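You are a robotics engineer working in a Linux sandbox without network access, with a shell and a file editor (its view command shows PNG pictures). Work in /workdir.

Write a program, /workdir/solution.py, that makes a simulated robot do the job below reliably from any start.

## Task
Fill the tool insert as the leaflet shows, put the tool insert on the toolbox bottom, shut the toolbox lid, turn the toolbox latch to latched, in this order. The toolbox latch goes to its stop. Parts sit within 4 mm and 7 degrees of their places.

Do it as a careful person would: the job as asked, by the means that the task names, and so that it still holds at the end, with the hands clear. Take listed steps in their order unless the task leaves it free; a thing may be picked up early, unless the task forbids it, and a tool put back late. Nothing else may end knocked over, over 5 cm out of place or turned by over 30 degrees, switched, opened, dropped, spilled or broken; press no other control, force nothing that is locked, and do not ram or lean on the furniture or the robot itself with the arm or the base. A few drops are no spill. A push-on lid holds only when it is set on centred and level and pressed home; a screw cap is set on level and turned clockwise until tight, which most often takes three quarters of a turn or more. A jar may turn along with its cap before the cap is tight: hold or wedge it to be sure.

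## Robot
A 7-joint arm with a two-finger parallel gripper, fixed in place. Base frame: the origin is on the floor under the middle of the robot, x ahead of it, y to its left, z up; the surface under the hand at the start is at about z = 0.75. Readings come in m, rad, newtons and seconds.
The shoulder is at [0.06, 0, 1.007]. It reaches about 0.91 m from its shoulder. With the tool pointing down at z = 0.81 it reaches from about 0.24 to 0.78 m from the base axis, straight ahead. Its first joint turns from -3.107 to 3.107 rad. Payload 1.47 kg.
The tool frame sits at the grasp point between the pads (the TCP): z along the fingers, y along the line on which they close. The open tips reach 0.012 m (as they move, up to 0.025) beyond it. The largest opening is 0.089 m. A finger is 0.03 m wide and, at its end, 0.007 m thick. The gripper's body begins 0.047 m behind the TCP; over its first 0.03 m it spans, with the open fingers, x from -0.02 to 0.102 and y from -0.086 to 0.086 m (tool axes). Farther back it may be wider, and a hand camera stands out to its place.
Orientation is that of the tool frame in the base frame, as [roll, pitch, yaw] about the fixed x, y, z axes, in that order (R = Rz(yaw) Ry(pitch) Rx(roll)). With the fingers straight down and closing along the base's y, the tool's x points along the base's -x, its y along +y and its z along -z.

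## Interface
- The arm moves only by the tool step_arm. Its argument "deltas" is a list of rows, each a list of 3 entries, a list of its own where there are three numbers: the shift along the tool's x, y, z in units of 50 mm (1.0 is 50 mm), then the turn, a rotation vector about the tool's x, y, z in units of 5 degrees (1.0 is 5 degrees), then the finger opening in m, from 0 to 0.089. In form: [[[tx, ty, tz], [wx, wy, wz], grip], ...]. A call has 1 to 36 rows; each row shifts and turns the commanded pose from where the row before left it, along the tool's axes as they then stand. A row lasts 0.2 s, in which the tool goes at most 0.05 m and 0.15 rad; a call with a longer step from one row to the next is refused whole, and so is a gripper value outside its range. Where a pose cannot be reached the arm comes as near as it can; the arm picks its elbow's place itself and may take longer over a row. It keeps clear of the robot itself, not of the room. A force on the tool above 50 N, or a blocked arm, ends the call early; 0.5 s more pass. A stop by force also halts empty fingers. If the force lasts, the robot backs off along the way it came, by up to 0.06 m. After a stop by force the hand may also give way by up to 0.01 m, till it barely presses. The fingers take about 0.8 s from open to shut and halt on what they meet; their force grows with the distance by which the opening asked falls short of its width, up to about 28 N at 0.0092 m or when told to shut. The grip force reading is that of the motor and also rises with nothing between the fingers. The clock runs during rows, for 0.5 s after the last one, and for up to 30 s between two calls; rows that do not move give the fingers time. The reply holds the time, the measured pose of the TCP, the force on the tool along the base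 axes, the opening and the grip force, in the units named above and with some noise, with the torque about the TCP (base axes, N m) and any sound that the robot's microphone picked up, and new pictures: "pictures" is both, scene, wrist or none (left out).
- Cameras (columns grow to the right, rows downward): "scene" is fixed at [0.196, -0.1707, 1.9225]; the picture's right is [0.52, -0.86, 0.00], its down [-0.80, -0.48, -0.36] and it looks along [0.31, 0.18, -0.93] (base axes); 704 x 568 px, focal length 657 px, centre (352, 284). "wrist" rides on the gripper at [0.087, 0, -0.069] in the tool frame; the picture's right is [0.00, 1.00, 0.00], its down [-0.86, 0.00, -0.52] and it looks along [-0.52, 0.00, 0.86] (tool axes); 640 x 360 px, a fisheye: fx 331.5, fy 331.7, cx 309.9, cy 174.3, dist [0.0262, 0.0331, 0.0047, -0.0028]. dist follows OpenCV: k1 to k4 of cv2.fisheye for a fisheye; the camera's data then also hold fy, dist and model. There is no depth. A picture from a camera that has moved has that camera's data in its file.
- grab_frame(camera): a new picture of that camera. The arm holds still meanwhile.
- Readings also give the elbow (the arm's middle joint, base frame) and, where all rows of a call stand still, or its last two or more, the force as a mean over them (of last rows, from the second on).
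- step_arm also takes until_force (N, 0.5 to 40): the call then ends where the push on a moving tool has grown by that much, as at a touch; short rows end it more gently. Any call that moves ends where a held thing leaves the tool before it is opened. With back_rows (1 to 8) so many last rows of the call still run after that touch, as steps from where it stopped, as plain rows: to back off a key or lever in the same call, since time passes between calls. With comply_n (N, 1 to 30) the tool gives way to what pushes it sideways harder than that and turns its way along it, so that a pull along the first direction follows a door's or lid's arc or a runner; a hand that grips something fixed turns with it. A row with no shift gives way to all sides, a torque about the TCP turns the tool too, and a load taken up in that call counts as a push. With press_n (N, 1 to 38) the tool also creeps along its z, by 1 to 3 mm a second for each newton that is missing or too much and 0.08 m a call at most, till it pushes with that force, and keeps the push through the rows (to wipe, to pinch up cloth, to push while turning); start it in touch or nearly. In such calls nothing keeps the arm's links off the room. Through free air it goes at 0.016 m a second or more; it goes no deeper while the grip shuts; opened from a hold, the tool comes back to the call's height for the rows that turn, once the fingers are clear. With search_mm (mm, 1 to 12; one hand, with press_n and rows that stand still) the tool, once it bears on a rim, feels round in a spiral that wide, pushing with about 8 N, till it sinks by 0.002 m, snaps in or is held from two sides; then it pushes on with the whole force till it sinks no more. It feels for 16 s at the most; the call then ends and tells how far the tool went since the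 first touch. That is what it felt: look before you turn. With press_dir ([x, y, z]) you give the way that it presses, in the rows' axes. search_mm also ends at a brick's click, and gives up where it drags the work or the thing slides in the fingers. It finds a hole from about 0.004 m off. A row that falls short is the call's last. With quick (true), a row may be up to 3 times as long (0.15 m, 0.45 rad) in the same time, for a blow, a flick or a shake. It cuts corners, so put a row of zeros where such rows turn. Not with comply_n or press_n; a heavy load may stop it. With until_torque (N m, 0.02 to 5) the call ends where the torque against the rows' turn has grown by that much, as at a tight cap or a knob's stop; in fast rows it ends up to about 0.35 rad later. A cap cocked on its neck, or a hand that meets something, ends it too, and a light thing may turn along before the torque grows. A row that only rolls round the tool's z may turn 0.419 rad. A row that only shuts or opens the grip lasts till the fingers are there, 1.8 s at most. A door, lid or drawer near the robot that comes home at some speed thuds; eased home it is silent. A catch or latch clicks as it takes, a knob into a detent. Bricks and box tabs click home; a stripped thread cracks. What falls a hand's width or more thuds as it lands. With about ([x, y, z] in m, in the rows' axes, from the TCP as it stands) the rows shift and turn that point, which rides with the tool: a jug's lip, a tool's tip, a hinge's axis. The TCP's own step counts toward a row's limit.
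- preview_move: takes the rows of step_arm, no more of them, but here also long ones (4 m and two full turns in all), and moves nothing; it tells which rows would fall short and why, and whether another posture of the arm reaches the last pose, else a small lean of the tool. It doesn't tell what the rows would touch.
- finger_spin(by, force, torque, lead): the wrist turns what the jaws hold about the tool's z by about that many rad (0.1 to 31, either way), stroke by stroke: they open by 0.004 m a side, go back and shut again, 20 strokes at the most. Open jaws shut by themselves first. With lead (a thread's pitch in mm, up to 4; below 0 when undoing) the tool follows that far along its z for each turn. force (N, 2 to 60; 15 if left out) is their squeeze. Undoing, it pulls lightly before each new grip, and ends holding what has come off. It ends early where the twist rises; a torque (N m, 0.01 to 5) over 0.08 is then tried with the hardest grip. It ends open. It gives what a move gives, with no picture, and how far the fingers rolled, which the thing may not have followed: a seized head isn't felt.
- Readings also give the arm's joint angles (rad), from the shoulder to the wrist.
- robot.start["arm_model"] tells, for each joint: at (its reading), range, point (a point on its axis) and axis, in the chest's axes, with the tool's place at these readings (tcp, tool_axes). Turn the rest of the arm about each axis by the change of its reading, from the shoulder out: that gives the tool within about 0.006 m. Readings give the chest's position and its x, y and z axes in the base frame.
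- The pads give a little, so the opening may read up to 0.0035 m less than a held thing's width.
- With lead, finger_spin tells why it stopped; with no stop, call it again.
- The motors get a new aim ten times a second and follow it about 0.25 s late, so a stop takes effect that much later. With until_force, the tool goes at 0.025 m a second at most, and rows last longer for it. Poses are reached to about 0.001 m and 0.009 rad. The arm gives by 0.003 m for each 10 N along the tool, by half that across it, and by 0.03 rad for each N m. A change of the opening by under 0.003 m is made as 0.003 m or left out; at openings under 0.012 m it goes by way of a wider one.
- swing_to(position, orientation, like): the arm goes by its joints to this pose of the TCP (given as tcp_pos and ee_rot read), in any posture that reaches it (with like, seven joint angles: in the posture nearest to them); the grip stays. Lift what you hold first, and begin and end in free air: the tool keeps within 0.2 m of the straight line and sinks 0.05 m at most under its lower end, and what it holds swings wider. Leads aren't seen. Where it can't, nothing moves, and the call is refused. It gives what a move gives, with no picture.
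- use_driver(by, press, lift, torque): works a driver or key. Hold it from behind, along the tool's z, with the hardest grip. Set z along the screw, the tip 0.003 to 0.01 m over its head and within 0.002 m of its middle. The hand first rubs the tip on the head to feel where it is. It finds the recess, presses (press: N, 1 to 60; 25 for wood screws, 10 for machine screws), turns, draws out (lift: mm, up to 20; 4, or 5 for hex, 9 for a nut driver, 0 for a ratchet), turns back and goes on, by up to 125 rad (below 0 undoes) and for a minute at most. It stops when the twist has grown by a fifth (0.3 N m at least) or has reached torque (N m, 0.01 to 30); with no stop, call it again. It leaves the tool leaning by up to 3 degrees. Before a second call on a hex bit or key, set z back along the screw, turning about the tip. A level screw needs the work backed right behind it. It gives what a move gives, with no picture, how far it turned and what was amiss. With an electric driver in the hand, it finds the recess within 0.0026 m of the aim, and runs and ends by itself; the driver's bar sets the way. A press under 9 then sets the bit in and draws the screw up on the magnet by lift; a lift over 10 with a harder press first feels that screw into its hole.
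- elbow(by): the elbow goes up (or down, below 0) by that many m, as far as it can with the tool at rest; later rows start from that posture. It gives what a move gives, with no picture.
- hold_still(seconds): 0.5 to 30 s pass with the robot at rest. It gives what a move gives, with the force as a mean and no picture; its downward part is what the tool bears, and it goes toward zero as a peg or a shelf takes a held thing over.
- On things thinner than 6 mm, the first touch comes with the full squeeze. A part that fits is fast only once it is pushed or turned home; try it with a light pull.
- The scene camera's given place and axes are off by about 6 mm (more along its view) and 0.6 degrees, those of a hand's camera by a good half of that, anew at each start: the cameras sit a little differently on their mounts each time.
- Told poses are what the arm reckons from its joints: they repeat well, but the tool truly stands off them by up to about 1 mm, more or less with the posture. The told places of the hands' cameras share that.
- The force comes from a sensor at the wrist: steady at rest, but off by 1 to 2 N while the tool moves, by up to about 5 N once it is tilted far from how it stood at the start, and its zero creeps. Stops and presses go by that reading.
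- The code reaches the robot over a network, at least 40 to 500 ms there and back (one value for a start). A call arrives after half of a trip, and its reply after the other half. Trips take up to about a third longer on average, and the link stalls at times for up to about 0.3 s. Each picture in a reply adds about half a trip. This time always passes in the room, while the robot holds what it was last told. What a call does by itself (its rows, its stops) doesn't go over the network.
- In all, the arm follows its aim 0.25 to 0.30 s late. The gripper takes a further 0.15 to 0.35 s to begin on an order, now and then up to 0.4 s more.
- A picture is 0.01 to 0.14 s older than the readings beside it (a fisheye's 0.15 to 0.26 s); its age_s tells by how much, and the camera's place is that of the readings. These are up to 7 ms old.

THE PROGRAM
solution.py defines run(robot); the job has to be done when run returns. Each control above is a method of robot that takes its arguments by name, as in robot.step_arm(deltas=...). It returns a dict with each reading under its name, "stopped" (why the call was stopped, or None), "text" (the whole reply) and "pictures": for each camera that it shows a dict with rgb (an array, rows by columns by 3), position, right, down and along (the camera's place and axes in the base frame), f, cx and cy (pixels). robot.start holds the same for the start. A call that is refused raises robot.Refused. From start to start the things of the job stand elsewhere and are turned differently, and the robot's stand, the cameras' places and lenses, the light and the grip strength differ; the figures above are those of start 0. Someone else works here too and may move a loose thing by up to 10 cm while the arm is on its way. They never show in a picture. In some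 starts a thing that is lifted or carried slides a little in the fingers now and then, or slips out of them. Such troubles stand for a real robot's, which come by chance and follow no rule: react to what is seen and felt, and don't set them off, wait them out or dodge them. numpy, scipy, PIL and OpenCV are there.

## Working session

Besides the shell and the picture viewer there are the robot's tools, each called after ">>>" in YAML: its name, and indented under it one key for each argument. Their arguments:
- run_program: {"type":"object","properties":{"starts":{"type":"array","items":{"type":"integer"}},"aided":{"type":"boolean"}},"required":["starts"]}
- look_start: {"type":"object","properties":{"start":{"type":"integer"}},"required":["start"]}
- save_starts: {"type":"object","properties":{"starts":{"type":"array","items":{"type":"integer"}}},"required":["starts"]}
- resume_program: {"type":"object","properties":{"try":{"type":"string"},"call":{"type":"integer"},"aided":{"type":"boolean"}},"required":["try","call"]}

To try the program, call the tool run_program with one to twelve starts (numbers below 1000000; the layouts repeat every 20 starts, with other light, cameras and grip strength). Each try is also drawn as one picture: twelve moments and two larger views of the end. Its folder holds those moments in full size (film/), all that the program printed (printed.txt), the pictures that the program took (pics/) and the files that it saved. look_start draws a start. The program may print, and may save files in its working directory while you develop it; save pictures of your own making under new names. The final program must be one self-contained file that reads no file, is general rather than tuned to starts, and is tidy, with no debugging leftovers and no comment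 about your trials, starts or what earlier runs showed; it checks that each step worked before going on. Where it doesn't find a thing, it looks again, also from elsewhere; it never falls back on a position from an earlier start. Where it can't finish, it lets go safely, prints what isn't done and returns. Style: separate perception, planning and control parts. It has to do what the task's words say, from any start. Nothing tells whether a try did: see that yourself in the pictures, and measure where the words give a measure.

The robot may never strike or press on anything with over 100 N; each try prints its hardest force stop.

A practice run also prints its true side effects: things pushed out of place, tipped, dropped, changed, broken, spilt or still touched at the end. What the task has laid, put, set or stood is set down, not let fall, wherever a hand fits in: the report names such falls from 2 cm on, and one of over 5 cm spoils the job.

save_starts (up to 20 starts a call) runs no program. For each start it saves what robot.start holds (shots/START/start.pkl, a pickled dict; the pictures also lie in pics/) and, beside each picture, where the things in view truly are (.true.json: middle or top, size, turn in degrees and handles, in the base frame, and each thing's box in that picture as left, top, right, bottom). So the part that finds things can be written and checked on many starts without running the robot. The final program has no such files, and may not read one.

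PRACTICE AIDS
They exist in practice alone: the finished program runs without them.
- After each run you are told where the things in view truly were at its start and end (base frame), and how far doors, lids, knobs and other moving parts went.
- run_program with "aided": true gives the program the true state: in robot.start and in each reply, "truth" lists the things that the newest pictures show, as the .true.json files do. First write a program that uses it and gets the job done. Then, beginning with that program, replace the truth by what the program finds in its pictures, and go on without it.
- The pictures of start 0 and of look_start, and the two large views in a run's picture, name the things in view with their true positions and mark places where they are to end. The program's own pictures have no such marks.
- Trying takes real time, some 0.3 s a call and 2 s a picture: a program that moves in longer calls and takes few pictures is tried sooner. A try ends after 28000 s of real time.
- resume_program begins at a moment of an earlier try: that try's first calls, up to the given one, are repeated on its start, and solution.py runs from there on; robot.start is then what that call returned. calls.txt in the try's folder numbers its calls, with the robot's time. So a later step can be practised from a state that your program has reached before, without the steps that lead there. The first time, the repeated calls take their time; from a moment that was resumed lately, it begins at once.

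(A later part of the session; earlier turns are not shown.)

View /workdir/v/a.png

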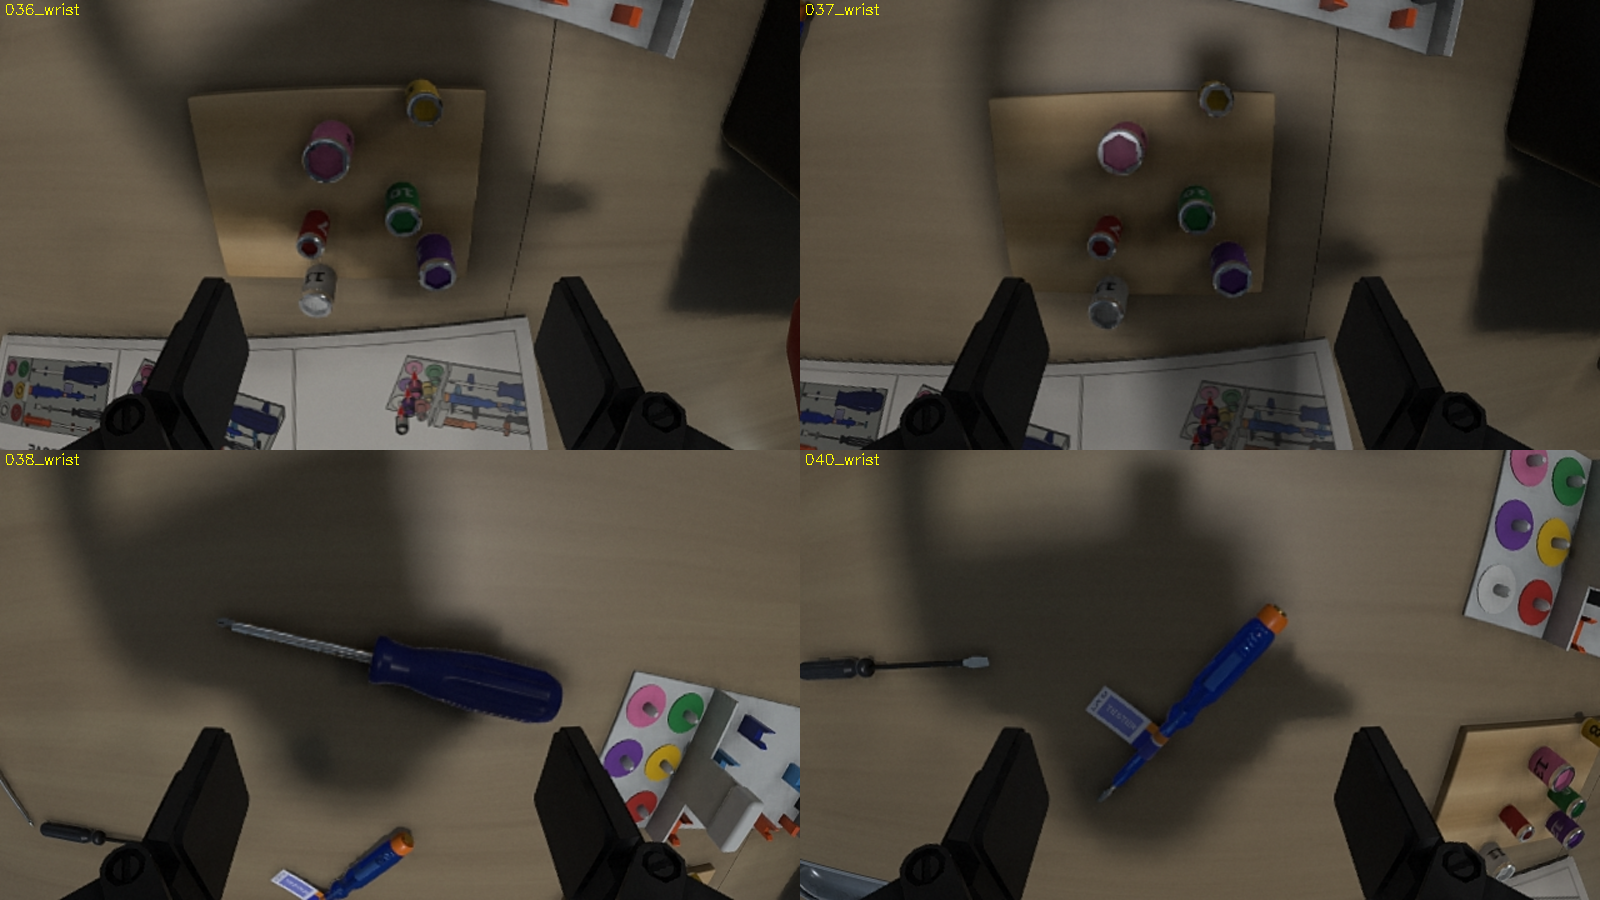

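View /workdir/v/b.png

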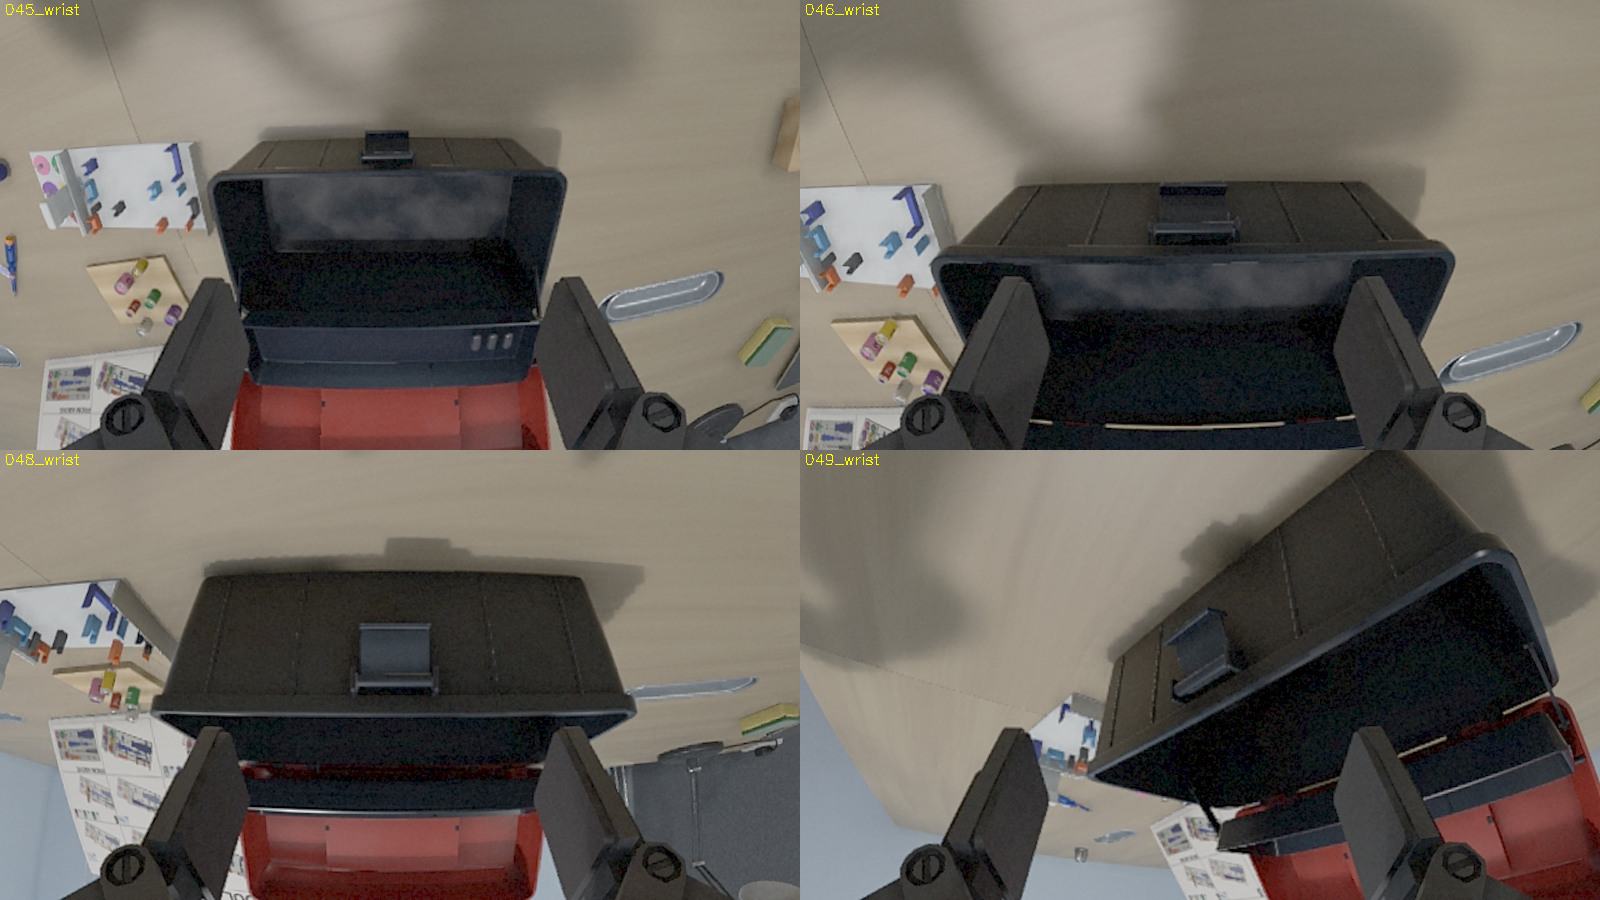

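```bash
cd /workdir; cat > dev/kin_test.py <<'EOF'
import pickle,numpy as np
from scipy.spatial.transform import Rotation as Rot
np.set_printoptions(precision=4,suppress=True,linewidth=150)
def zero(m):
    P=np.array(m['point']);A=np.array(m['axis']);A/=np.linalg.norm(A,axis=1)[:,None];tcp=np.array(m['tcp']);T=np.array(m['tool_axes']).T
    for i in range(7):
        R=Rot.from_rotvec(-m['at'][i]*A[i]).as_matrix()
        P[i+1:]=(P[i+1:]-P[i])@R.T+P[i];A[i+1:]=A[i+1:]@R.T;tcp=R@(tcp-P[i])+P[i];T=R@T
    return P,A,tcp,T
for i in (0,4,17):
    s=pickle.load(open(f'shots/{i}/start.pkl','rb'))
    P,A,tcp,T=zero(s['arm_model']);print(np.c_[P,A],tcp,T,sep='\n')
L=pickle.load(open('runs/002_start10/log.pkl','rb'))
for r in L: print(r['t'],r['tcp_pos'],r['joint angles'],r['elbow'])
print(L[5].keys())
EOF
python3 dev/kin_test.py; python3 -c "
import cv2
im=cv2.imread('runs/002_start10/pics/006_wrist.png')[::-1,::-1]
cv2.imwrite('v/a.png',cv2.resize(im[130:270,250:560],None,fx=5,fy=5,interpolation=cv2.INTER_CUBIC))"
```

```text
[[ 0.06    0.      0.      0.      0.      1.    ]
 [ 0.06    0.      0.      0.      1.      0.    ]
 [ 0.06   -0.      0.293  -0.     -0.      1.    ]
 [ 0.1124 -0.      0.293  -0.0001  1.      0.    ]
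 [ 0.0349 -0.      0.6356 -0.0001 -0.      1.    ]
 [ 0.0349 -0.      0.6356 -0.0001  1.      0.    ]
 [-0.0412 -0.0001  0.7326 -0.0001  0.      1.    ]]
[-0.0413 -0.0001  0.8824]
[[-1.      0.0003 -0.0001]
 [-0.0003 -1.      0.    ]
 [-0.0001  0.      1.    ]]
[[ 0.06    0.      0.      0.      0.      1.    ]
 [ 0.06    0.      0.     -0.0001  1.      0.    ]
 [ 0.06    0.0001  0.293   0.0001  0.      1.    ]
 [ 0.1125  0.      0.293  -0.      1.      0.    ]
 [ 0.0351  0.      0.6355  0.0001 -0.      1.    ]
 [ 0.0351  0.      0.6355  0.      1.      0.    ]
 [-0.0409 -0.      0.7325  0.0001 -0.0001  1.    ]]
[-0.0409 -0.      0.8823]
[[-1.      0.      0.0001]
 [-0.     -1.     -0.0001]
 [ 0.0001 -0.0001  1.    ]]
[[ 0.06    0.      0.      0.      0.      1.    ]
 [ 0.06    0.      0.     -0.      1.      0.    ]
 [ 0.06    0.      0.293   0.     -0.      1.    ]
 [ 0.1125 -0.      0.293   0.      1.      0.    ]
 [ 0.035   0.      0.6355 -0.0001  0.      1.    ]
 [ 0.035   0.      0.6355  0.0001  1.     -0.    ]
 [-0.041   0.0001  0.7326 -0.0001 -0.      1.    ]]
[-0.041   0.0001  0.8824]
[[-1.     -0.0001 -0.0001]
 [ 0.0001 -1.     -0.    ]
 [-0.0001 -0.      1.    ]]
0.0 [0.2904, 0.2968, 1.1997] [0.901, -0.248, 0.007, 1.623, 0.002, 1.766, -2.234] [0.047, -0.016, 1.3039]
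4.5 [0.7275, 0.0708, 1.0961] [0.133, 0.846, -0.087, 0.447, 0.059, 1.712, -3.051] [0.313, 0.0289, 1.1621]
7.0 [0.7821, -0.0001, 0.9455] [-0.117, 0.859, 0.243, 0.901, -0.201, 1.229, -3.061] [0.3148, -0.0169, 1.16]
8.9 [0.7974, -0.0256, 0.9679] [-0.147, 1.115, 0.555, 0.41, -0.513, 1.496, -3.075] [0.3441, -0.0139, 1.096]
11.9 [0.7836, -0.1311, 0.9456] [-0.524, 1.173, 1.185, 0.653, -1.045, 1.494, -3.063] [0.325, -0.097, 1.1022]
13.7 [0.7852, -0.1368, 0.9506] [-0.524, 1.314, 1.66, 0.588, -1.51, 1.648, -3.056] [0.3312, -0.096, 1.086]
15.1 [0.783, -0.1458, 0.9497] [-0.541, 1.316, 1.656, 0.597, -1.504, 1.644, -3.065] [0.329, -0.1009, 1.085]
17.9 [0.5501, 0.0007, 1.0486] [-1.068, 1.227, 2.053, 1.669, -1.154, 1.981, -2.367] [0.2301, -0.2121, 1.1288]
19.3 [0.5504, 0.0006, 1.0009] [-1.119, 1.274, 1.981, 1.777, -1.176, 1.892, -2.182] [0.2232, -0.2249, 1.112]
21.7 [0.6137, -0.0122, 0.9054] [-0.496, 1.33, 1.574, 0.77, -1.108, 2.217, -2.553] [0.3351, -0.089, 1.0768]
23.9 [0.6144, -0.012, 0.9997] [-0.96, 1.223, 1.866, 1.506, -1.229, 1.874, -2.313] [0.256, -0.1932, 1.1211]
26.0 [0.5508, 0.0002, 0.879] [-1.201, 1.417, 1.785, 1.984, -1.34, 1.698, -2.155] [0.212, -0.25, 1.0629]
29.8 [0.5506, -0.0004, 1.0002] [-1.194, 1.11, 1.881, 1.798, -1.047, 1.738, -0.672] [0.2012, -0.2189, 1.1518]
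31.8 [0.5845, 0.0373, 0.9044] [-1.054, 1.19, 1.676, 1.824, -1.178, 1.573, -0.606] [0.2391, -0.209, 1.121]
33.5 [0.5842, 0.0371, 1.0001] [-1.016, 1.079, 1.794, 1.653, -1.049, 1.724, -0.661] [0.237, -0.1878, 1.1561]
35.9 [0.5713, -0.0435, 0.9063] [-1.431, 1.564, 1.785, 1.901, -1.07, 1.44, -0.906] [0.1519, -0.2833, 1.02]
41.1 [0.5706, -0.0428, 0.9771] [-0.845, 1.67, 2.292, 1.499, -1.508, 2.351, -3.061] [0.2851, -0.195, 1.0132]
42.4 [0.5705, -0.0431, 0.977] [-0.846, 1.669, 2.29, 1.497, -1.508, 2.351, -3.061] [0.2851, -0.195, 1.0132]
43.8 [0.5705, -0.0431, 0.9769] [-0.846, 1.669, 2.29, 1.497, -1.508, 2.351, -3.061] [0.2851, -0.195, 1.0132]
45.0 [0.571, -0.0432, 0.9751] [-0.824, 1.689, 2.318, 1.491, -1.538, 2.381, -3.06] [0.2889, -0.19, 1.008]
47.4 [0.549, -0.0001, 1.0504] [-0.801, 1.571, 2.382, 1.641, -1.506, 2.379, -2.278] [0.29, -0.185, 1.0451]
50.0 [0.5705, 0.0567, 0.8444] [-0.97, 1.73, 1.888, 1.92, -1.616, 1.922, -2.054] [0.2661, -0.213, 0.977]
52.3 [0.6079, 0.0491, 0.8298] [-0.6, 1.632, 1.866, 1.171, -1.408, 2.135, -2.286] [0.33, -0.1241, 1.0039]
54.6 [0.5712, -0.0038, 0.8443] [-1.094, 1.733, 1.89, 1.93, -1.618, 1.925, -2.166] [0.238, -0.2362, 0.976]
57.1 [0.6072, -0.0101, 0.8295] [-0.707, 1.618, 1.847, 1.192, -1.417, 2.142, -2.382] [0.3159, -0.152, 1.008]
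59.4 [0.5718, -0.0843, 0.8453] [-1.223, 1.745, 1.904, 1.899, -1.637, 1.941, -2.337] [0.2062, -0.257, 0.9732]
61.8 [0.6072, -0.0906, 0.8296] [-0.789, 1.581, 1.812, 1.117, -1.443, 2.161, -2.555] [0.303, -0.1718, 1.017]
64.2 [0.714, -0.0204, 0.8551] [-0.691, 1.573, 1.852, 1.204, -1.677, 1.833, -2.641] [0.3182, -0.1479, 1.0209]
65.8 [0.7288, -0.023, 0.852] [-0.202, 1.442, 1.773, 0.344, -1.679, 1.939, -2.991] [0.3538, -0.0082, 1.055]
69.3 [0.5101, -0.2326, 0.8423] [-1.44, 1.665, 1.873, 1.778, -1.553, 2.054, -2.803] [0.1481, -0.2841, 0.9949]
71.4 [0.6379, -0.2604, 0.8404] [-0.99, 1.501, 1.74, 1.063, -1.58, 1.925, -3.06] [0.264, -0.215, 1.036]
72.7 [0.6381, -0.2608, 0.8402] [-0.99, 1.501, 1.74, 1.063, -1.58, 1.922, -3.061] [0.263, -0.215, 1.0359]
74.1 [0.6366, -0.2641, 0.8404] [-0.991, 1.522, 1.775, 1.063, -1.613, 1.943, -3.06] [0.2629, -0.216, 1.0319]
77.5 [0.45, 0.0009, 1.0993] [-1.197, 1.269, 2.306, 1.85, -1.0, 2.138, -2.206] [0.1951, -0.2359, 1.1279]
80.7 [0.5327, 0.3061, 1.0396] [-0.326, 1.061, 1.775, 1.368, -1.086, 1.843, -1.819] [0.3139, -0.032, 1.159]
82.8 [0.5439, 0.3024, 0.9217] [-0.415, 1.22, 1.67, 1.599, -1.215, 1.651, -1.765] [0.331, -0.0621, 1.1129]
85.4 [0.4884, 0.3115, 0.894] [-0.539, 1.03, 1.641, 2.196, -1.684, 1.475, -1.267] [0.3011, -0.0829, 1.1612]
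88.3 [0.5303, 0.3498, 0.9055] [-0.016, 1.07, 1.412, 1.445, -1.353, 1.82, -0.761] [0.322, 0.0478, 1.1399]
dict_keys(['stopped', 'text', 't', 'tcp_pos', 'ee_rot', 'wrist_force', 'moment', 'finger_gap', 'grasp_force', 'joint angles', 'elbow', 'out of reach, approached as far as the arm can', "joints allow a turn about the tool's z of", 'chest position', 'chest axes', 'truth', 'pictures'])
```

View /workdir/v/a.png

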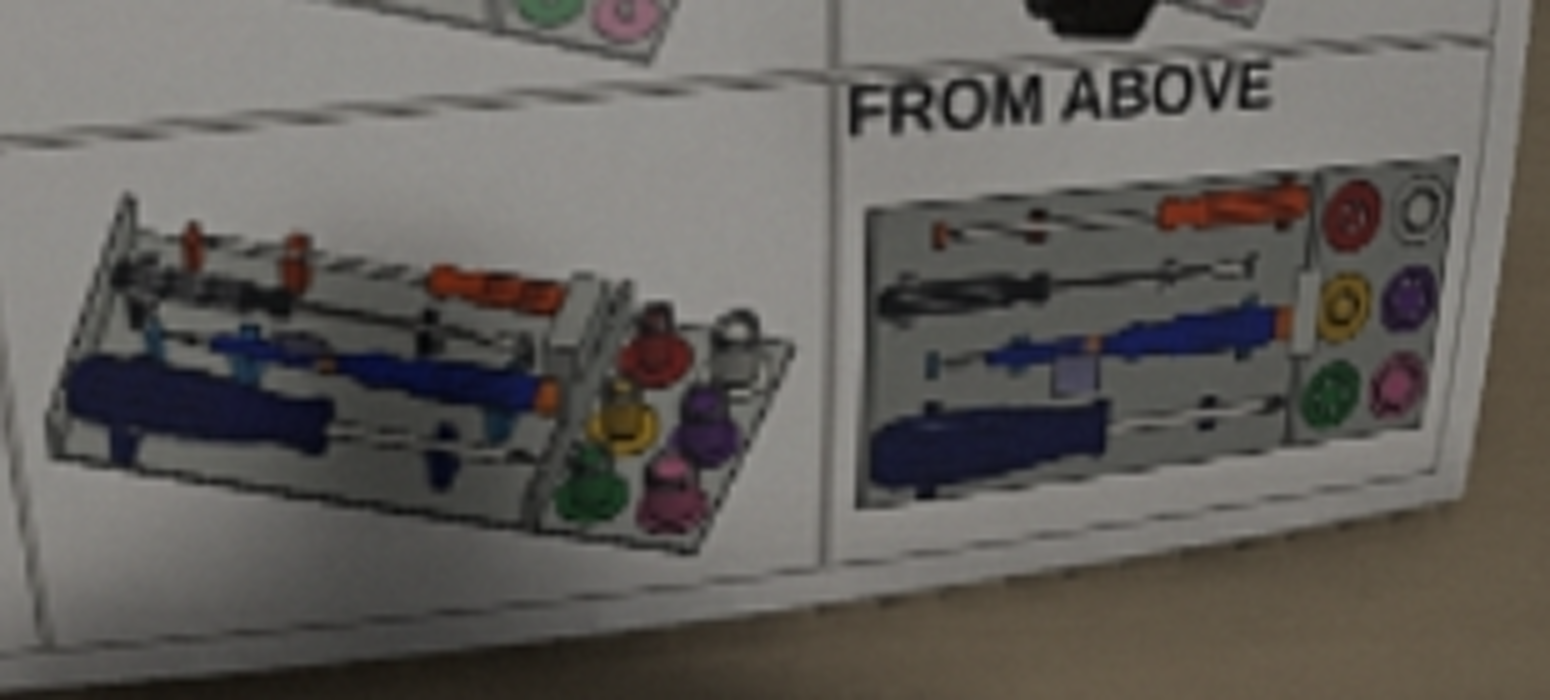

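```bash
cd /workdir/dev; cat > lib1.py <<'EOF'
import numpy as np, pickle, cv2
from scipy.spatial.transform import Rotation as Rot
from scipy.optimize import least_squares
D = np.radians
def rotvec(w): return cv2.Rodrigues(np.asarray(w, float))[0]
def logrot(R): return Rot.from_matrix(R).as_rotvec()
def down_R(yaw, tilt=0.0, roll=0.0):
    """fingers down; yaw = direction in which the camera looks (tool -x); tilt>0 swings fingers toward that direction"""
    return rotvec([0,0,yaw]) @ np.diag([-1., 1., -1.]) @ rotvec([0, -tilt, 0]) @ rotvec([roll,0,0])
CAM = np.array([0.087, 0, -0.069]); ALONG = np.array([-0.518, 0, 0.855])
class Kin:
    def __init__(s, start):
        m = start['arm_model']; s.at = np.array(m['at']); s.lim = np.array(m['range'])
        C = np.array(start['chest axes']).T; o = np.array(start['chest position'])
        s.P = np.array(m['point']) @ C.T + o; s.A = np.array(m['axis']) @ C.T; s.A /= np.linalg.norm(s.A, axis=1)[:, None]
        s.tcp = C @ m['tcp'] + o; s.T = C @ np.array(m['tool_axes']).T
    def fk(s, q):
        R = np.eye(3); t = np.zeros(3); P = []; A = []
        for i in range(7):
            P.append(R @ s.P[i] + t); A.append(R @ s.A[i])
            Ri = rotvec(s.A[i] * (q[i] - s.at[i])); t = t + R @ (s.P[i] - Ri @ s.P[i]); R = R @ Ri
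        return R @ s.tcp + t, R @ s.T, np.array(P), np.array(A)
    def ik(s, p, R, j7=None, margin=0.25):
        best = None
        b = np.arctan2(p[1], p[0] - s.P[0][0])
        for sw in (0.0, 0.6, -0.6):
          for e in ((-1.6, 1.6) if j7 is None else (j7,)):
            q0 = np.array([b - sw*0.6, 0.5, sw, 1.5, -sw*0.5, 1.2, e])
            def f(q):
                pp, RR, _, _ = s.fk(q)
                over = np.maximum(0, np.maximum(s.lim[:,0] + margin - q, q - s.lim[:,1] + margin))
                return np.r_[(pp - p) * 300, logrot(RR @ R.T) * 100, 0.1 * q[2], 0.02 * q[4], over * 3]
            r = least_squares(f, q0, bounds=(s.lim[:,0], s.lim[:,1]), max_nfev=60)
            if best is None or r.cost < best.cost: best = r
          if best.cost < 1e-3: break
        return best.x, best.cost
class Arm:
    def __init__(s, robot):
        s.robot = robot; s.log = []; s.grip = min(0.089, robot.start['finger_gap']); s.take(robot.start)
        s.kin = Kin(robot.start) if 'arm_model' in robot.start else None
    def take(s, r):
        s.r = r; s.p = np.array(r['tcp_pos']); s.R = Rot.from_euler('xyz', r['ee_rot']).as_matrix()
        s.log.append({k: v for k, v in r.items()})
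        return r
    def rows(s, p, R, grip=None, step=0.04, turn=0.13, p0=None, R0=None):
        p0 = s.p if p0 is None else p0; R0 = s.R if R0 is None else R0
        if grip is not None: s.grip = grip
        w = logrot(R0.T @ R); d = np.asarray(p) - p0
        n = max(1, int(np.ceil(max(np.linalg.norm(d) / step, np.linalg.norm(w) / turn))))
        out = []; Rc = R0
        for i in range(n):
            out.append([list(map(float, Rc.T @ d / n / 0.05)), list(map(float, w / n / np.radians(5))), float(s.grip)])
            Rc = Rc @ rotvec(w / n)
        return out
    def rep(s, tag, p, R):
        r = s.r
        print(tag, np.round(p,4), 'e', np.round((s.p-p)*1000,1), np.round(np.degrees(logrot(R.T@s.R)),2), 'F', r['wrist_force'], 'gap', r['finger_gap'], r['grasp_force'], 't', r['t'], 'q', np.round(r['joint angles'],2), r['stopped'] or '')
    def go(s, p, R=None, grip=None, step=0.04, turn=0.13, pictures='none', still=0, **kw):
        R = s.R if R is None else R
        rows = s.rows(p, R, grip, step, turn) + [[[0,0,0],[0,0,0],float(s.grip)]]*still
        while rows:
            part, rows = rows[:36], rows[36:]
            r = s.take(s.robot.step_arm(deltas=part, pictures=pictures if not rows else 'none', **kw))
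            if r['stopped']: break
        s.rep('go', p, R)
        return r
    def swing(s, p, R, j7=None):
        p = np.asarray(p, float)
        q, c = s.kin.ik(p, R, j7)
        try:
            s.take(s.robot.swing_to(position=[float(x) for x in p], orientation=[float(x) for x in Rot.from_matrix(R).as_euler('xyz')], like=[float(x) for x in q]))
        except s.robot.Refused as e: print('refused', e)
        print('  like', np.round(q,2), round(c,4)); s.rep('swing', p, R)
    def lookpose(s, target, dist, yaw, tilt=0.0, roll=0.0):
        R = down_R(yaw, tilt, roll)
        return np.asarray(target) - R @ (ALONG * dist) - R @ CAM, R
    def look(s, target, dist, yaw, tilt=0.0, roll=0.0, **kw):
        return s.go(*s.lookpose(target, dist, yaw, tilt, roll), pictures='wrist', still=1, **kw)
    def snap(s, cam='wrist'):
        r = s.robot.grab_frame(camera=cam); s.log.append(dict(r)); return r
    def save(s): pickle.dump(s.log, open('log.pkl', 'wb'))
def truth(r): return {t['name']: t for t in r.get('truth', [])}
EOF
cat > e2.py <<'EOF'
def run(robot):
    a = Arm(robot)
    try:
        c = np.array([0.577,-0.005,0.76])
        a.swing([0.5,0,1.05], down_R(D(-40)))
        p,R=a.p.copy(),a.R.copy()
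        for i in range(3):
            a.take(robot.step_arm(deltas=[[[0,0,0],[0,0,0],0.089]])); a.rep('zero',p,R)
        for d in (0.3,0.3,0.3,0.3,-0.3,-0.3,-0.3,-0.3,5,-5):
            a.take(robot.step_arm(deltas=[[[d/50,0,0],[0,0,0],0.089]])); a.rep('x%.1f'%d,p,R)
        for i in range(3): a.go(p+[0.02,0.01,0],R)
        print(a.snap().keys())
        for g in (0.06,0.03,0.015,0.0,0.089):
            a.go(a.p,R,grip=g,still=6,pictures='both')
        # leaflet close up
        a.swing([0.7,-0.15,1.0], down_R(D(20),D(10)))
        for y,yaw in ((-0.27,15),(-0.15,15)):
            a.look([0.835,y,0.795],0.16,D(yaw),D(5))
        a.go([0.6,-0.1,1.0])
        for yaw in (-100,-145,170,125,80,35):
            a.swing([0.56,0,0.98], down_R(D(yaw)))
            a.look(c+[0,0,0.01], 0.21, D(yaw), D(-10))
            a.look(c+[0,0,0.01], 0.20, D(yaw), D(15))
            a.go([0.56,0,0.98], down_R(D(yaw)))
    finally:
        a.save()
EOF
cat lib1.py e2.py > ../solution.py
```

```text
(no output)
```

>>> run_program:
  starts: [10]

```text
start 10: the program ran to its end; ended at 103 s after 51 calls; force stops 0; side effects: none; picture: runs/003_start10/film.png
truly, at the start (base frame, m): tool insert middle [0.577, -0.005, 0.782], turned -100.0 degrees; big cross-head screwdriver middle [0.501, -0.235, 0.76], turned -103.0 degrees; mains tester screwdriver middle [0.659, -0.266, 0.756], turned -40.0 degrees; slim flat screwdriver middle [0.633, -0.423, 0.755], turned 92.0 degrees; slim cross-head screwdriver middle [0.573, -0.522, 0.755], turned 13.0 degrees; red wrench socket middle [0.732, -0.055, 0.771], turned -55.0 degrees; yellow wrench socket middle [0.672, -0.008, 0.771], turned -118.0 degrees; green wrench socket middle [0.719, -0.015, 0.771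], turned 6.0 degrees; white wrench socket middle [0.766, -0.056, 0.771], turned 16.0 degrees; purple wrench socket middle [0.748, 0.001, 0.771], turned -90.0 degrees; pink wrench socket middle [0.692, -0.045, 0.771], turned -90.0 degrees; toolbox bottom top [0.63, 0.291, 0.754], turned -99.0 degrees; toolbox lid middle [0.775, 0.269, 0.897], turned to 120.0 degrees (shut 0.0, open 120.0); toolbox latch middle [0.565, 0.301, 0.81], turned to 160.0 degrees (shut 0.0, open 160.0)
truly, at the end (base frame, m): tool insert middle [0.577, -0.005, 0.782], turned -100.0 degrees; big cross-head screwdriver middle [0.501, -0.235, 0.76], turned -103.0 degrees; mains tester screwdriver middle [0.659, -0.266, 0.756], turned -40.0 degrees; slim flat screwdriver middle [0.633, -0.423, 0.755], turned 92.0 degrees; slim cross-head screwdriver middle [0.573, -0.522, 0.755], turned 13.0 degrees; red wrench socket middle [0.732, -0.055, 0.771], turned -55.0 degrees; yellow wrench socket middle [0.672, -0.008, 0.771], turned -118.0 degrees; green wrench socket middle [0.719, -0.015, 0.771], turned 6.0 degrees; white wrench socket middle [0.766, -0.056, 0.771], turned 16.0 degrees; purple wrench socket middle [0.748, 0.001, 0.771], turned -90.0 degrees; pink wrench socket middle [0.692, -0.045, 0.771], turned -90.0 degrees; toolbox bottom top [0.63, 0.291, 0.754], turned -99.0 degrees; toolbox lid middle [0.775, 0.269, 0.897], turned to 120.0 degrees (shut 0.0, open 120.0); toolbox latch middle [0.565, 0.301, 0.81], turned to 160.0 degrees (shut 0.0, open 160.0); right tray link middle [0.663, 0.155, 0.851], turned to 120.0 degrees (shut 0.0, open 120.0); socket board middle [0.72, -0.045, 0.754], turned -90.0 degrees
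truly, parts that move: toolbox lid turns from 0 (shut) to 120 (open) degrees: 120 at the start, 120 to 120 on the way, 120 at the end; toolbox latch turns from 0 (shut) to 160 (open) degrees: 160 at the start, 160 to 160 on the way, 160 at the end; right tray link turns from 0 (shut) to 120 (open) degrees: 120 at the start, 120 to 120 on the way, 120 at the end; tester flag label turns from 0 (shut) to 170 (open) degrees: 4 at the start, 4 to 4 on the way, 4 at the end
1 q [ 0.08  0.09 -0.08  1.89  0.01  1.16  0.17] 
go [ 0.5792 -0.0054  0.8827] e [-0.8  0.4 -0.3] [ 0.08 -0.26 -0.59] F [-0.1, 0.1, 0.1] gap 0.0888 0.0 t 73.8 q [ 0.08  0.16 -0.08  2.16 -0.02  0.66  0.18] 
go [ 0.6188 -0.0124  0.8642] e [ 0.5 -0.3  0.5] [0.17 0.22 0.3 ] F [-0.1, 0.2, 0.1] gap 0.0888 0.0 t 76.0 q [-0.05  0.61  0.01  1.46  0.03  1.33  0.13] 
go [0.56 0.   0.98] e [-0.5  0.3 -0.9] [-0.21 -0.23 -0.03] F [-0.2, -0.1, -0.6] gap 0.0888 0.0 t 78.0 q [-0.01  0.09  0.01  1.89 -0.    1.16  0.18] 
  like [-0.    0.09 -0.    1.89 -0.    1.16  0.96] 0.0
swing [0.56 0.   0.98] e [ 0.3  0.  -0.6] [-0.09  0.   -0.11] F [-0.1, 0.5, -0.3] gap 0.0888 0.1 t 80.1 q [ 0.02  0.1  -0.02  1.89  0.    1.16  0.96] 
go [ 0.5783 -0.0068  0.8827] e [-1.   0.6  0.6] [ 0.18 -0.09  0.17] F [0.0, 0.1, 0.2] gap 0.0888 0.1 t 81.8 q [ 0.06  0.19 -0.03  2.09 -0.2   0.78  1.13] 
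go [ 0.6013 -0.0398  0.8642] e [ 0.9 -0.5  0.8] [-0.09 -0.13  0.  ] F [0.0, 0.2, 0.1] gap 0.0888 0.1 t 84.0 q [-0.16  0.49  0.01  1.66  0.2   1.18  0.72] 
go [0.56 0.   0.98] e [-0.2  0.1 -0.2] [-0.21  0.17  0.23] F [-0.3, 0.1, -0.1] gap 0.0888 0.0 t 86.1 q [-0.02  0.09  0.02  1.9  -0.01  1.16  0.97] 
  like [-0.    0.09 -0.    1.89 -0.    1.16  1.75] 0.0
swing [0.56 0.   0.98] e [ 0.4 -0.2  0. ] [ 0.09  0.11 -0.02] F [0.1, 0.3, -0.1] gap 0.0888 0.1 t 88.2 q [ 0.01  0.09 -0.01  1.89  0.    1.16  1.74] 
go [ 0.5766 -0.0072  0.8827] e [-0.2  0.5 -0.5] [0.05 0.03 0.21] F [-0.3, 0.0, 0.3] gap 0.0888 0.1 t 90.1 q [ 0.07  0.27 -0.02  1.95 -0.2   0.97  1.92] 
go [ 0.5696 -0.0468  0.8642] e [ 0.2 -0.4  0.5] [-0.02 -0.07 -0.18] F [0.0, 0.4, -0.3] gap 0.0888 0.1 t 92.3 q [-0.2   0.27  0.02  2.02  0.34  0.88  1.34] 
go [0.56 0.   0.98] e [ 0.3 -0.4 -0.3] [-0.02 -0.    0.21] F [-0.1, 0.1, -0.4] gap 0.0888 0.0 t 94.3 q [-0.04  0.09  0.04  1.89 -0.    1.16  1.75] 
  like [-0.    0.09 -0.    1.89 -0.    1.16  2.53] 0.0
swing [0.56 0.   0.98] e [ 0.3 -0.3 -0.4] [-0.09 -0.11  0.07] F [-0.3, 0.1, -0.4] gap 0.0888 0.2 t 96.5 q [-0.    0.09  0.    1.89  0.    1.16  2.53] 
go [ 0.5752 -0.0063  0.8827] e [-0.3 -0.3  0.5] [ 0.07 -0.03  0.13] F [-0.1, 0.2, 0.1] gap 0.0888 0.0 t 98.3 q [ 0.04  0.34 -0.01  1.82 -0.11  1.12  2.61] 
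go [ 0.5422 -0.0293  0.8642] e [-0.4  0.1 -0.1] [ 0.12  0.22 -0.32] F [0.0, 0.2, 0.0] gap 0.0888 0.1 t 100.4 q [-0.12  0.08  0.02  2.33  0.32  0.56  2.17] 
go [0.56 0.   0.98] e [ 0.5 -0.7 -0.8] [-0.32  0.   -0.1 ] F [-0.1, 0.2, -0.1] gap 0.0888 0.1 t 102.3 q [-0.04  0.1   0.04  1.89  0.    1.16  2.53]
```

```bash
cd /workdir/runs/003_start10; head -32 printed.txt | sed 's/ q \[.*//; s/ F \[[^]]*\]//' | cut -c1-170; ls pics/*.png | xargs -n1 basename | tr '\n' ' '
```

```text
  like [ 0.   -0.13  0.    1.95 -0.    1.33 -2.44] 0.0
swing [0.5  0.   1.05] e [-0.2  0.9  0.3] [ 0.09 -0.   -0.09] gap 0.0888 0.0 t 2.9
zero [4.9980e-01 9.0000e-04 1.0503e+00] e [ 0.2 -1.  -0.2] [-0.    0.    0.06] gap 0.0888 0.2 t 4.9
zero [4.9980e-01 9.0000e-04 1.0503e+00] e [ 0.2 -0.9 -0.2] [0. 0. 0.] gap 0.0888 0.1 t 6.1
zero [4.9980e-01 9.0000e-04 1.0503e+00] e [ 0.2 -0.9 -0.2] [0. 0. 0.] gap 0.0888 0.2 t 7.2
x0.3 [4.9980e-01 9.0000e-04 1.0503e+00] e [ 0.2 -0.9 -0.2] [0. 0. 0.] gap 0.0888 0.0 t 8.4
x0.3 [4.9980e-01 9.0000e-04 1.0503e+00] e [ 0.2 -0.9 -0.2] [0. 0. 0.] gap 0.0888 0.0 t 9.6
x0.3 [4.9980e-01 9.0000e-04 1.0503e+00] e [-0.8  0.2  0.2] [0. 0. 0.] gap 0.0888 0.1 t 10.8
x0.3 [4.9980e-01 9.0000e-04 1.0503e+00] e [-0.8  0.1 -0.1] [0. 0. 0.] gap 0.0888 0.0 t 11.9
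x-0.3 [4.9980e-01 9.0000e-04 1.0503e+00] e [-0.8  0.1 -0.1] [0. 0. 0.] gap 0.0888 0.1 t 13.1
x-0.3 [4.9980e-01 9.0000e-04 1.0503e+00] e [ 0.3 -1.1 -0.3] [-0.    0.11  0.06] gap 0.0888 0.0 t 14.3
x-0.3 [4.9980e-01 9.0000e-04 1.0503e+00] e [ 0.2 -1.  -0.1] [ 0.06 -0.   -0.  ] gap 0.0888 0.0 t 15.5
x-0.3 [4.9980e-01 9.0000e-04 1.0503e+00] e [ 0.3 -1.  -0.1] [ 0.06 -0.   -0.  ] gap 0.0888 0.0 t 16.7
x5.0 [4.9980e-01 9.0000e-04 1.0503e+00] e [-3.5  1.9 -0.1] [ 0.06 -0.   -0.  ] gap 0.0888 0.0 t 18.0
x-5.0 [4.9980e-01 9.0000e-04 1.0503e+00] e [ 0.2 -0.9 -0.2] [-0.    0.11  0.11] gap 0.0888 0.1 t 19.1
go [0.5198 0.0109 1.0503] e [ 0.1 -0.2  0.1] [0.11 0.11 0.11] gap 0.0888 0.1 t 20.3
go [0.5198 0.0109 1.0503] e [-0.1 -0.2  0. ] [-0.41 -0.29 -0.  ] gap 0.0888 0.1 t 21.6
go [0.5198 0.0109 1.0503] e [-0.2  0.  -0.8] [ 0.11  0.11 -0.  ] gap 0.0888 0.0 t 22.8
dict_keys(['stopped', 'text', 'taken', 'pictures'])
go [0.5196 0.0109 1.0495] e [0.  0.  0.3] [-0.    0.11 -0.  ] gap 0.06 0.0 t 25.8
go [0.5196 0.0109 1.0498] e [0. 0. 0.] [-0.    0.11 -0.  ] gap 0.03 0.2 t 28.6
go [0.5196 0.0109 1.0498] e [0. 0. 0.] [-0.    0.11 -0.  ] gap 0.0147 0.0 t 31.5
go [0.5196 0.0109 1.0498] e [ 0.   0.1 -0.1] [ 0.4  -0.29 -0.06] gap 0.0 22.6 t 34.3
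go [0.5196 0.011  1.0497] e [0.3 0.1 0.8] [-0.18 -0.11 -0.  ] gap 0.0888 0.1 t 37.1
  like [-0.01  0.57 -0.37  1.24  0.32  1.24  2.39] 0.0007
swing [ 0.7  -0.15  1.  ] e [ 0.1 -0.1  0.9] [ 0.1  -0.03  0.03] gap 0.0888 0.0 t 44.4
go [ 0.8333 -0.2705  0.8629] e [-73.1  65.9  73. ] [-0.5  -2.79 -2.67] gap 0.0888 0.1 t 46.0
go [ 0.8333 -0.1505  0.8629] e [-71.1 -51.5  70.7] [-0.52 -2.79 -2.78] gap 0.0888 0.0 t 47.5
go [ 0.6 -0.1  1. ] e [-0.4  1.4 -0.7] [0.31 0.11 0.11] gap 0.0888 0.1 t 50.3
  like [ 0.    0.09 -0.    1.89 -0.    1.16 -1.4 ] 0.0
swing [0.56 0.   0.98] e [ 0.2 -0.3  0.1] [ 0.09  0.11 -0.1 ] gap 0.0888 0.0 t 56.0
go [ 0.5774 -0.0028  0.8827] e [-0.4 -0.6 -0.2] [-0.14  0.03  0.3 ] gap 0.0888 0.0 t 57.8
000_scene.png 000_wrist.png 021_wrist.png 023_scene.png 023_wrist.png 024_scene.png 024_wrist.png 025_scene.png 025_wrist.png 026_scene.png 026_wrist.png 027_scene.png 027_wrist.png 030_wrist.png 031_wrist.png 036_wrist.png 037_wrist.png 041_wrist.png 042_wrist.png 046_wrist.png 048_wrist.png 052_wrist.png 053_wrist.png 057_wrist.png 058_wrist.png 062_wrist.png 064_wrist.png 
```

```bash
cd /workdir/dev; cat > cam.py <<'EOF'
import numpy as np, cv2, pickle
from scipy.spatial.transform import Rotation as Rot
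from scipy.optimize import least_squares
np.set_printoptions(precision=4,suppress=True,linewidth=160)
def rotvec(w): return cv2.Rodrigues(np.asarray(w, float))[0]
class V:
    def __init__(s,pic,r=None):
        s.pic=pic; s.rgb=pic['rgb']; s.r=r
        s.p0=np.array(pic['position']); M=np.array([pic['right'],pic['down'],pic['along']]).T
        u,_,vt=np.linalg.svd(M); s.R0=u@vt
        s.fx=pic['f']; s.fy=pic.get('fy',pic['f']); s.cx=pic['cx']; s.cy=pic['cy']; s.k=pic.get('dist')
        s.set(np.zeros(6))
        s.lin=cv2.GaussianBlur(s.rgb.astype(np.float32),(0,0),0.7)
    def set(s,m):
        s.p=s.p0+s.R0@m[:3]; s.R=s.R0@rotvec(m[3:6])
    def proj(s,X):
        c=(np.asarray(X)-s.p)@s.R
        if s.k is None: return np.stack([s.cx+s.fx*c[...,0]/c[...,2], s.cy+s.fy*c[...,1]/c[...,2]],-1)
        r=np.hypot(c[...,0],c[...,1])+1e-12; th=np.arctan2(r,c[...,2]); t2=th*th; k=s.k
        d=th*(1+t2*(k[0]+t2*(k[1]+t2*(k[2]+t2*k[3]))))/r
        return np.stack([s.cx+s.fx*c[...,0]*d, s.cy+s.fy*c[...,1]*d],-1)
    def ray(s,uv):
        uv=np.asarray(uv,float); x=(uv[...,0]-s.cx)/s.fx; y=(uv[...,1]-s.cy)/s.fy
        if s.k is None: c=np.stack([x,y,np.ones_like(x)],-1); c/=np.linalg.norm(c,axis=-1,keepdims=True); return c@s.R.T
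        d=np.hypot(x,y)+1e-12; th=d.copy(); k=s.k
        for _ in range(12):
            t2=th*th; th=d/(1+t2*(k[0]+t2*(k[1]+t2*(k[2]+t2*k[3]))))
        return np.stack([x/d*np.sin(th),y/d*np.sin(th),np.cos(th)],-1)@s.R.T
    def hit(s,uv,z):
        d=s.ray(uv); return s.p+d*((z-s.p[2])/d[...,2])[...,None]
    def ortho(s,o,ex,ey,xr,yr,res):
        xs=np.arange(xr[0],xr[1],res); ys=np.arange(yr[1],yr[0],-res)
        X=o+xs[None,:,None]*ex+ys[:,None,None]*ey
        uv=s.proj(X).astype(np.float32)
        return cv2.remap(s.rgb,uv[...,0],uv[...,1],cv2.INTER_CUBIC)
def load(run,cam='wrist'):
    L=pickle.load(open(f'/workdir/runs/{run}/log.pkl','rb')); out=[]; last=None
    for r in L:
        if 'tcp_pos' in r: last=r
        if cam in (r.get('pictures') or {}): out.append(V(r['pictures'][cam],last))
    return out
def gam(im,g=0.7):
    f=im.astype(np.float32); f/=np.percentile(f,99.5); return (255*np.clip(f,0,1)**g).astype(np.uint8)
def save(name,rgb): cv2.imwrite('/workdir/v/'+name+'.png',np.ascontiguousarray(rgb[...,::-1]))
def grid(ims,cols):
    h=max(i.shape[0] for i in ims);w=max(i.shape[1] for i in ims)
    ims=[cv2.copyMakeBorder(i,0,h-i.shape[0],0,w-i.shape[1],0) for i in ims]
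    while len(ims)%cols: ims.append(ims[0]*0)
    return np.vstack([np.hstack(ims[i:i+cols]) for i in range(0,len(ims),cols)])
EOF
python3 - <<'EOF'
from cam import *
A=load('002_start10');B=load('003_start10')
print(len(A),len(B))
y=np.radians(-100);ex=np.array([np.cos(y),np.sin(y),0]);ey=np.array([-np.sin(y),np.cos(y),0]);o=np.array([0.577,-0.005,0.754])
save('a',grid([gam(v.ortho(o,ex,ey,(-0.13,0.13),(-0.07,0.07),0.0005)) for v in B[-12:]],3))
S=load('003_start10','scene')
save('b',grid([gam(v.rgb[150:,100:540],0.5) for v in B[1:7]],3))
EOF
```

```text
29 21
```

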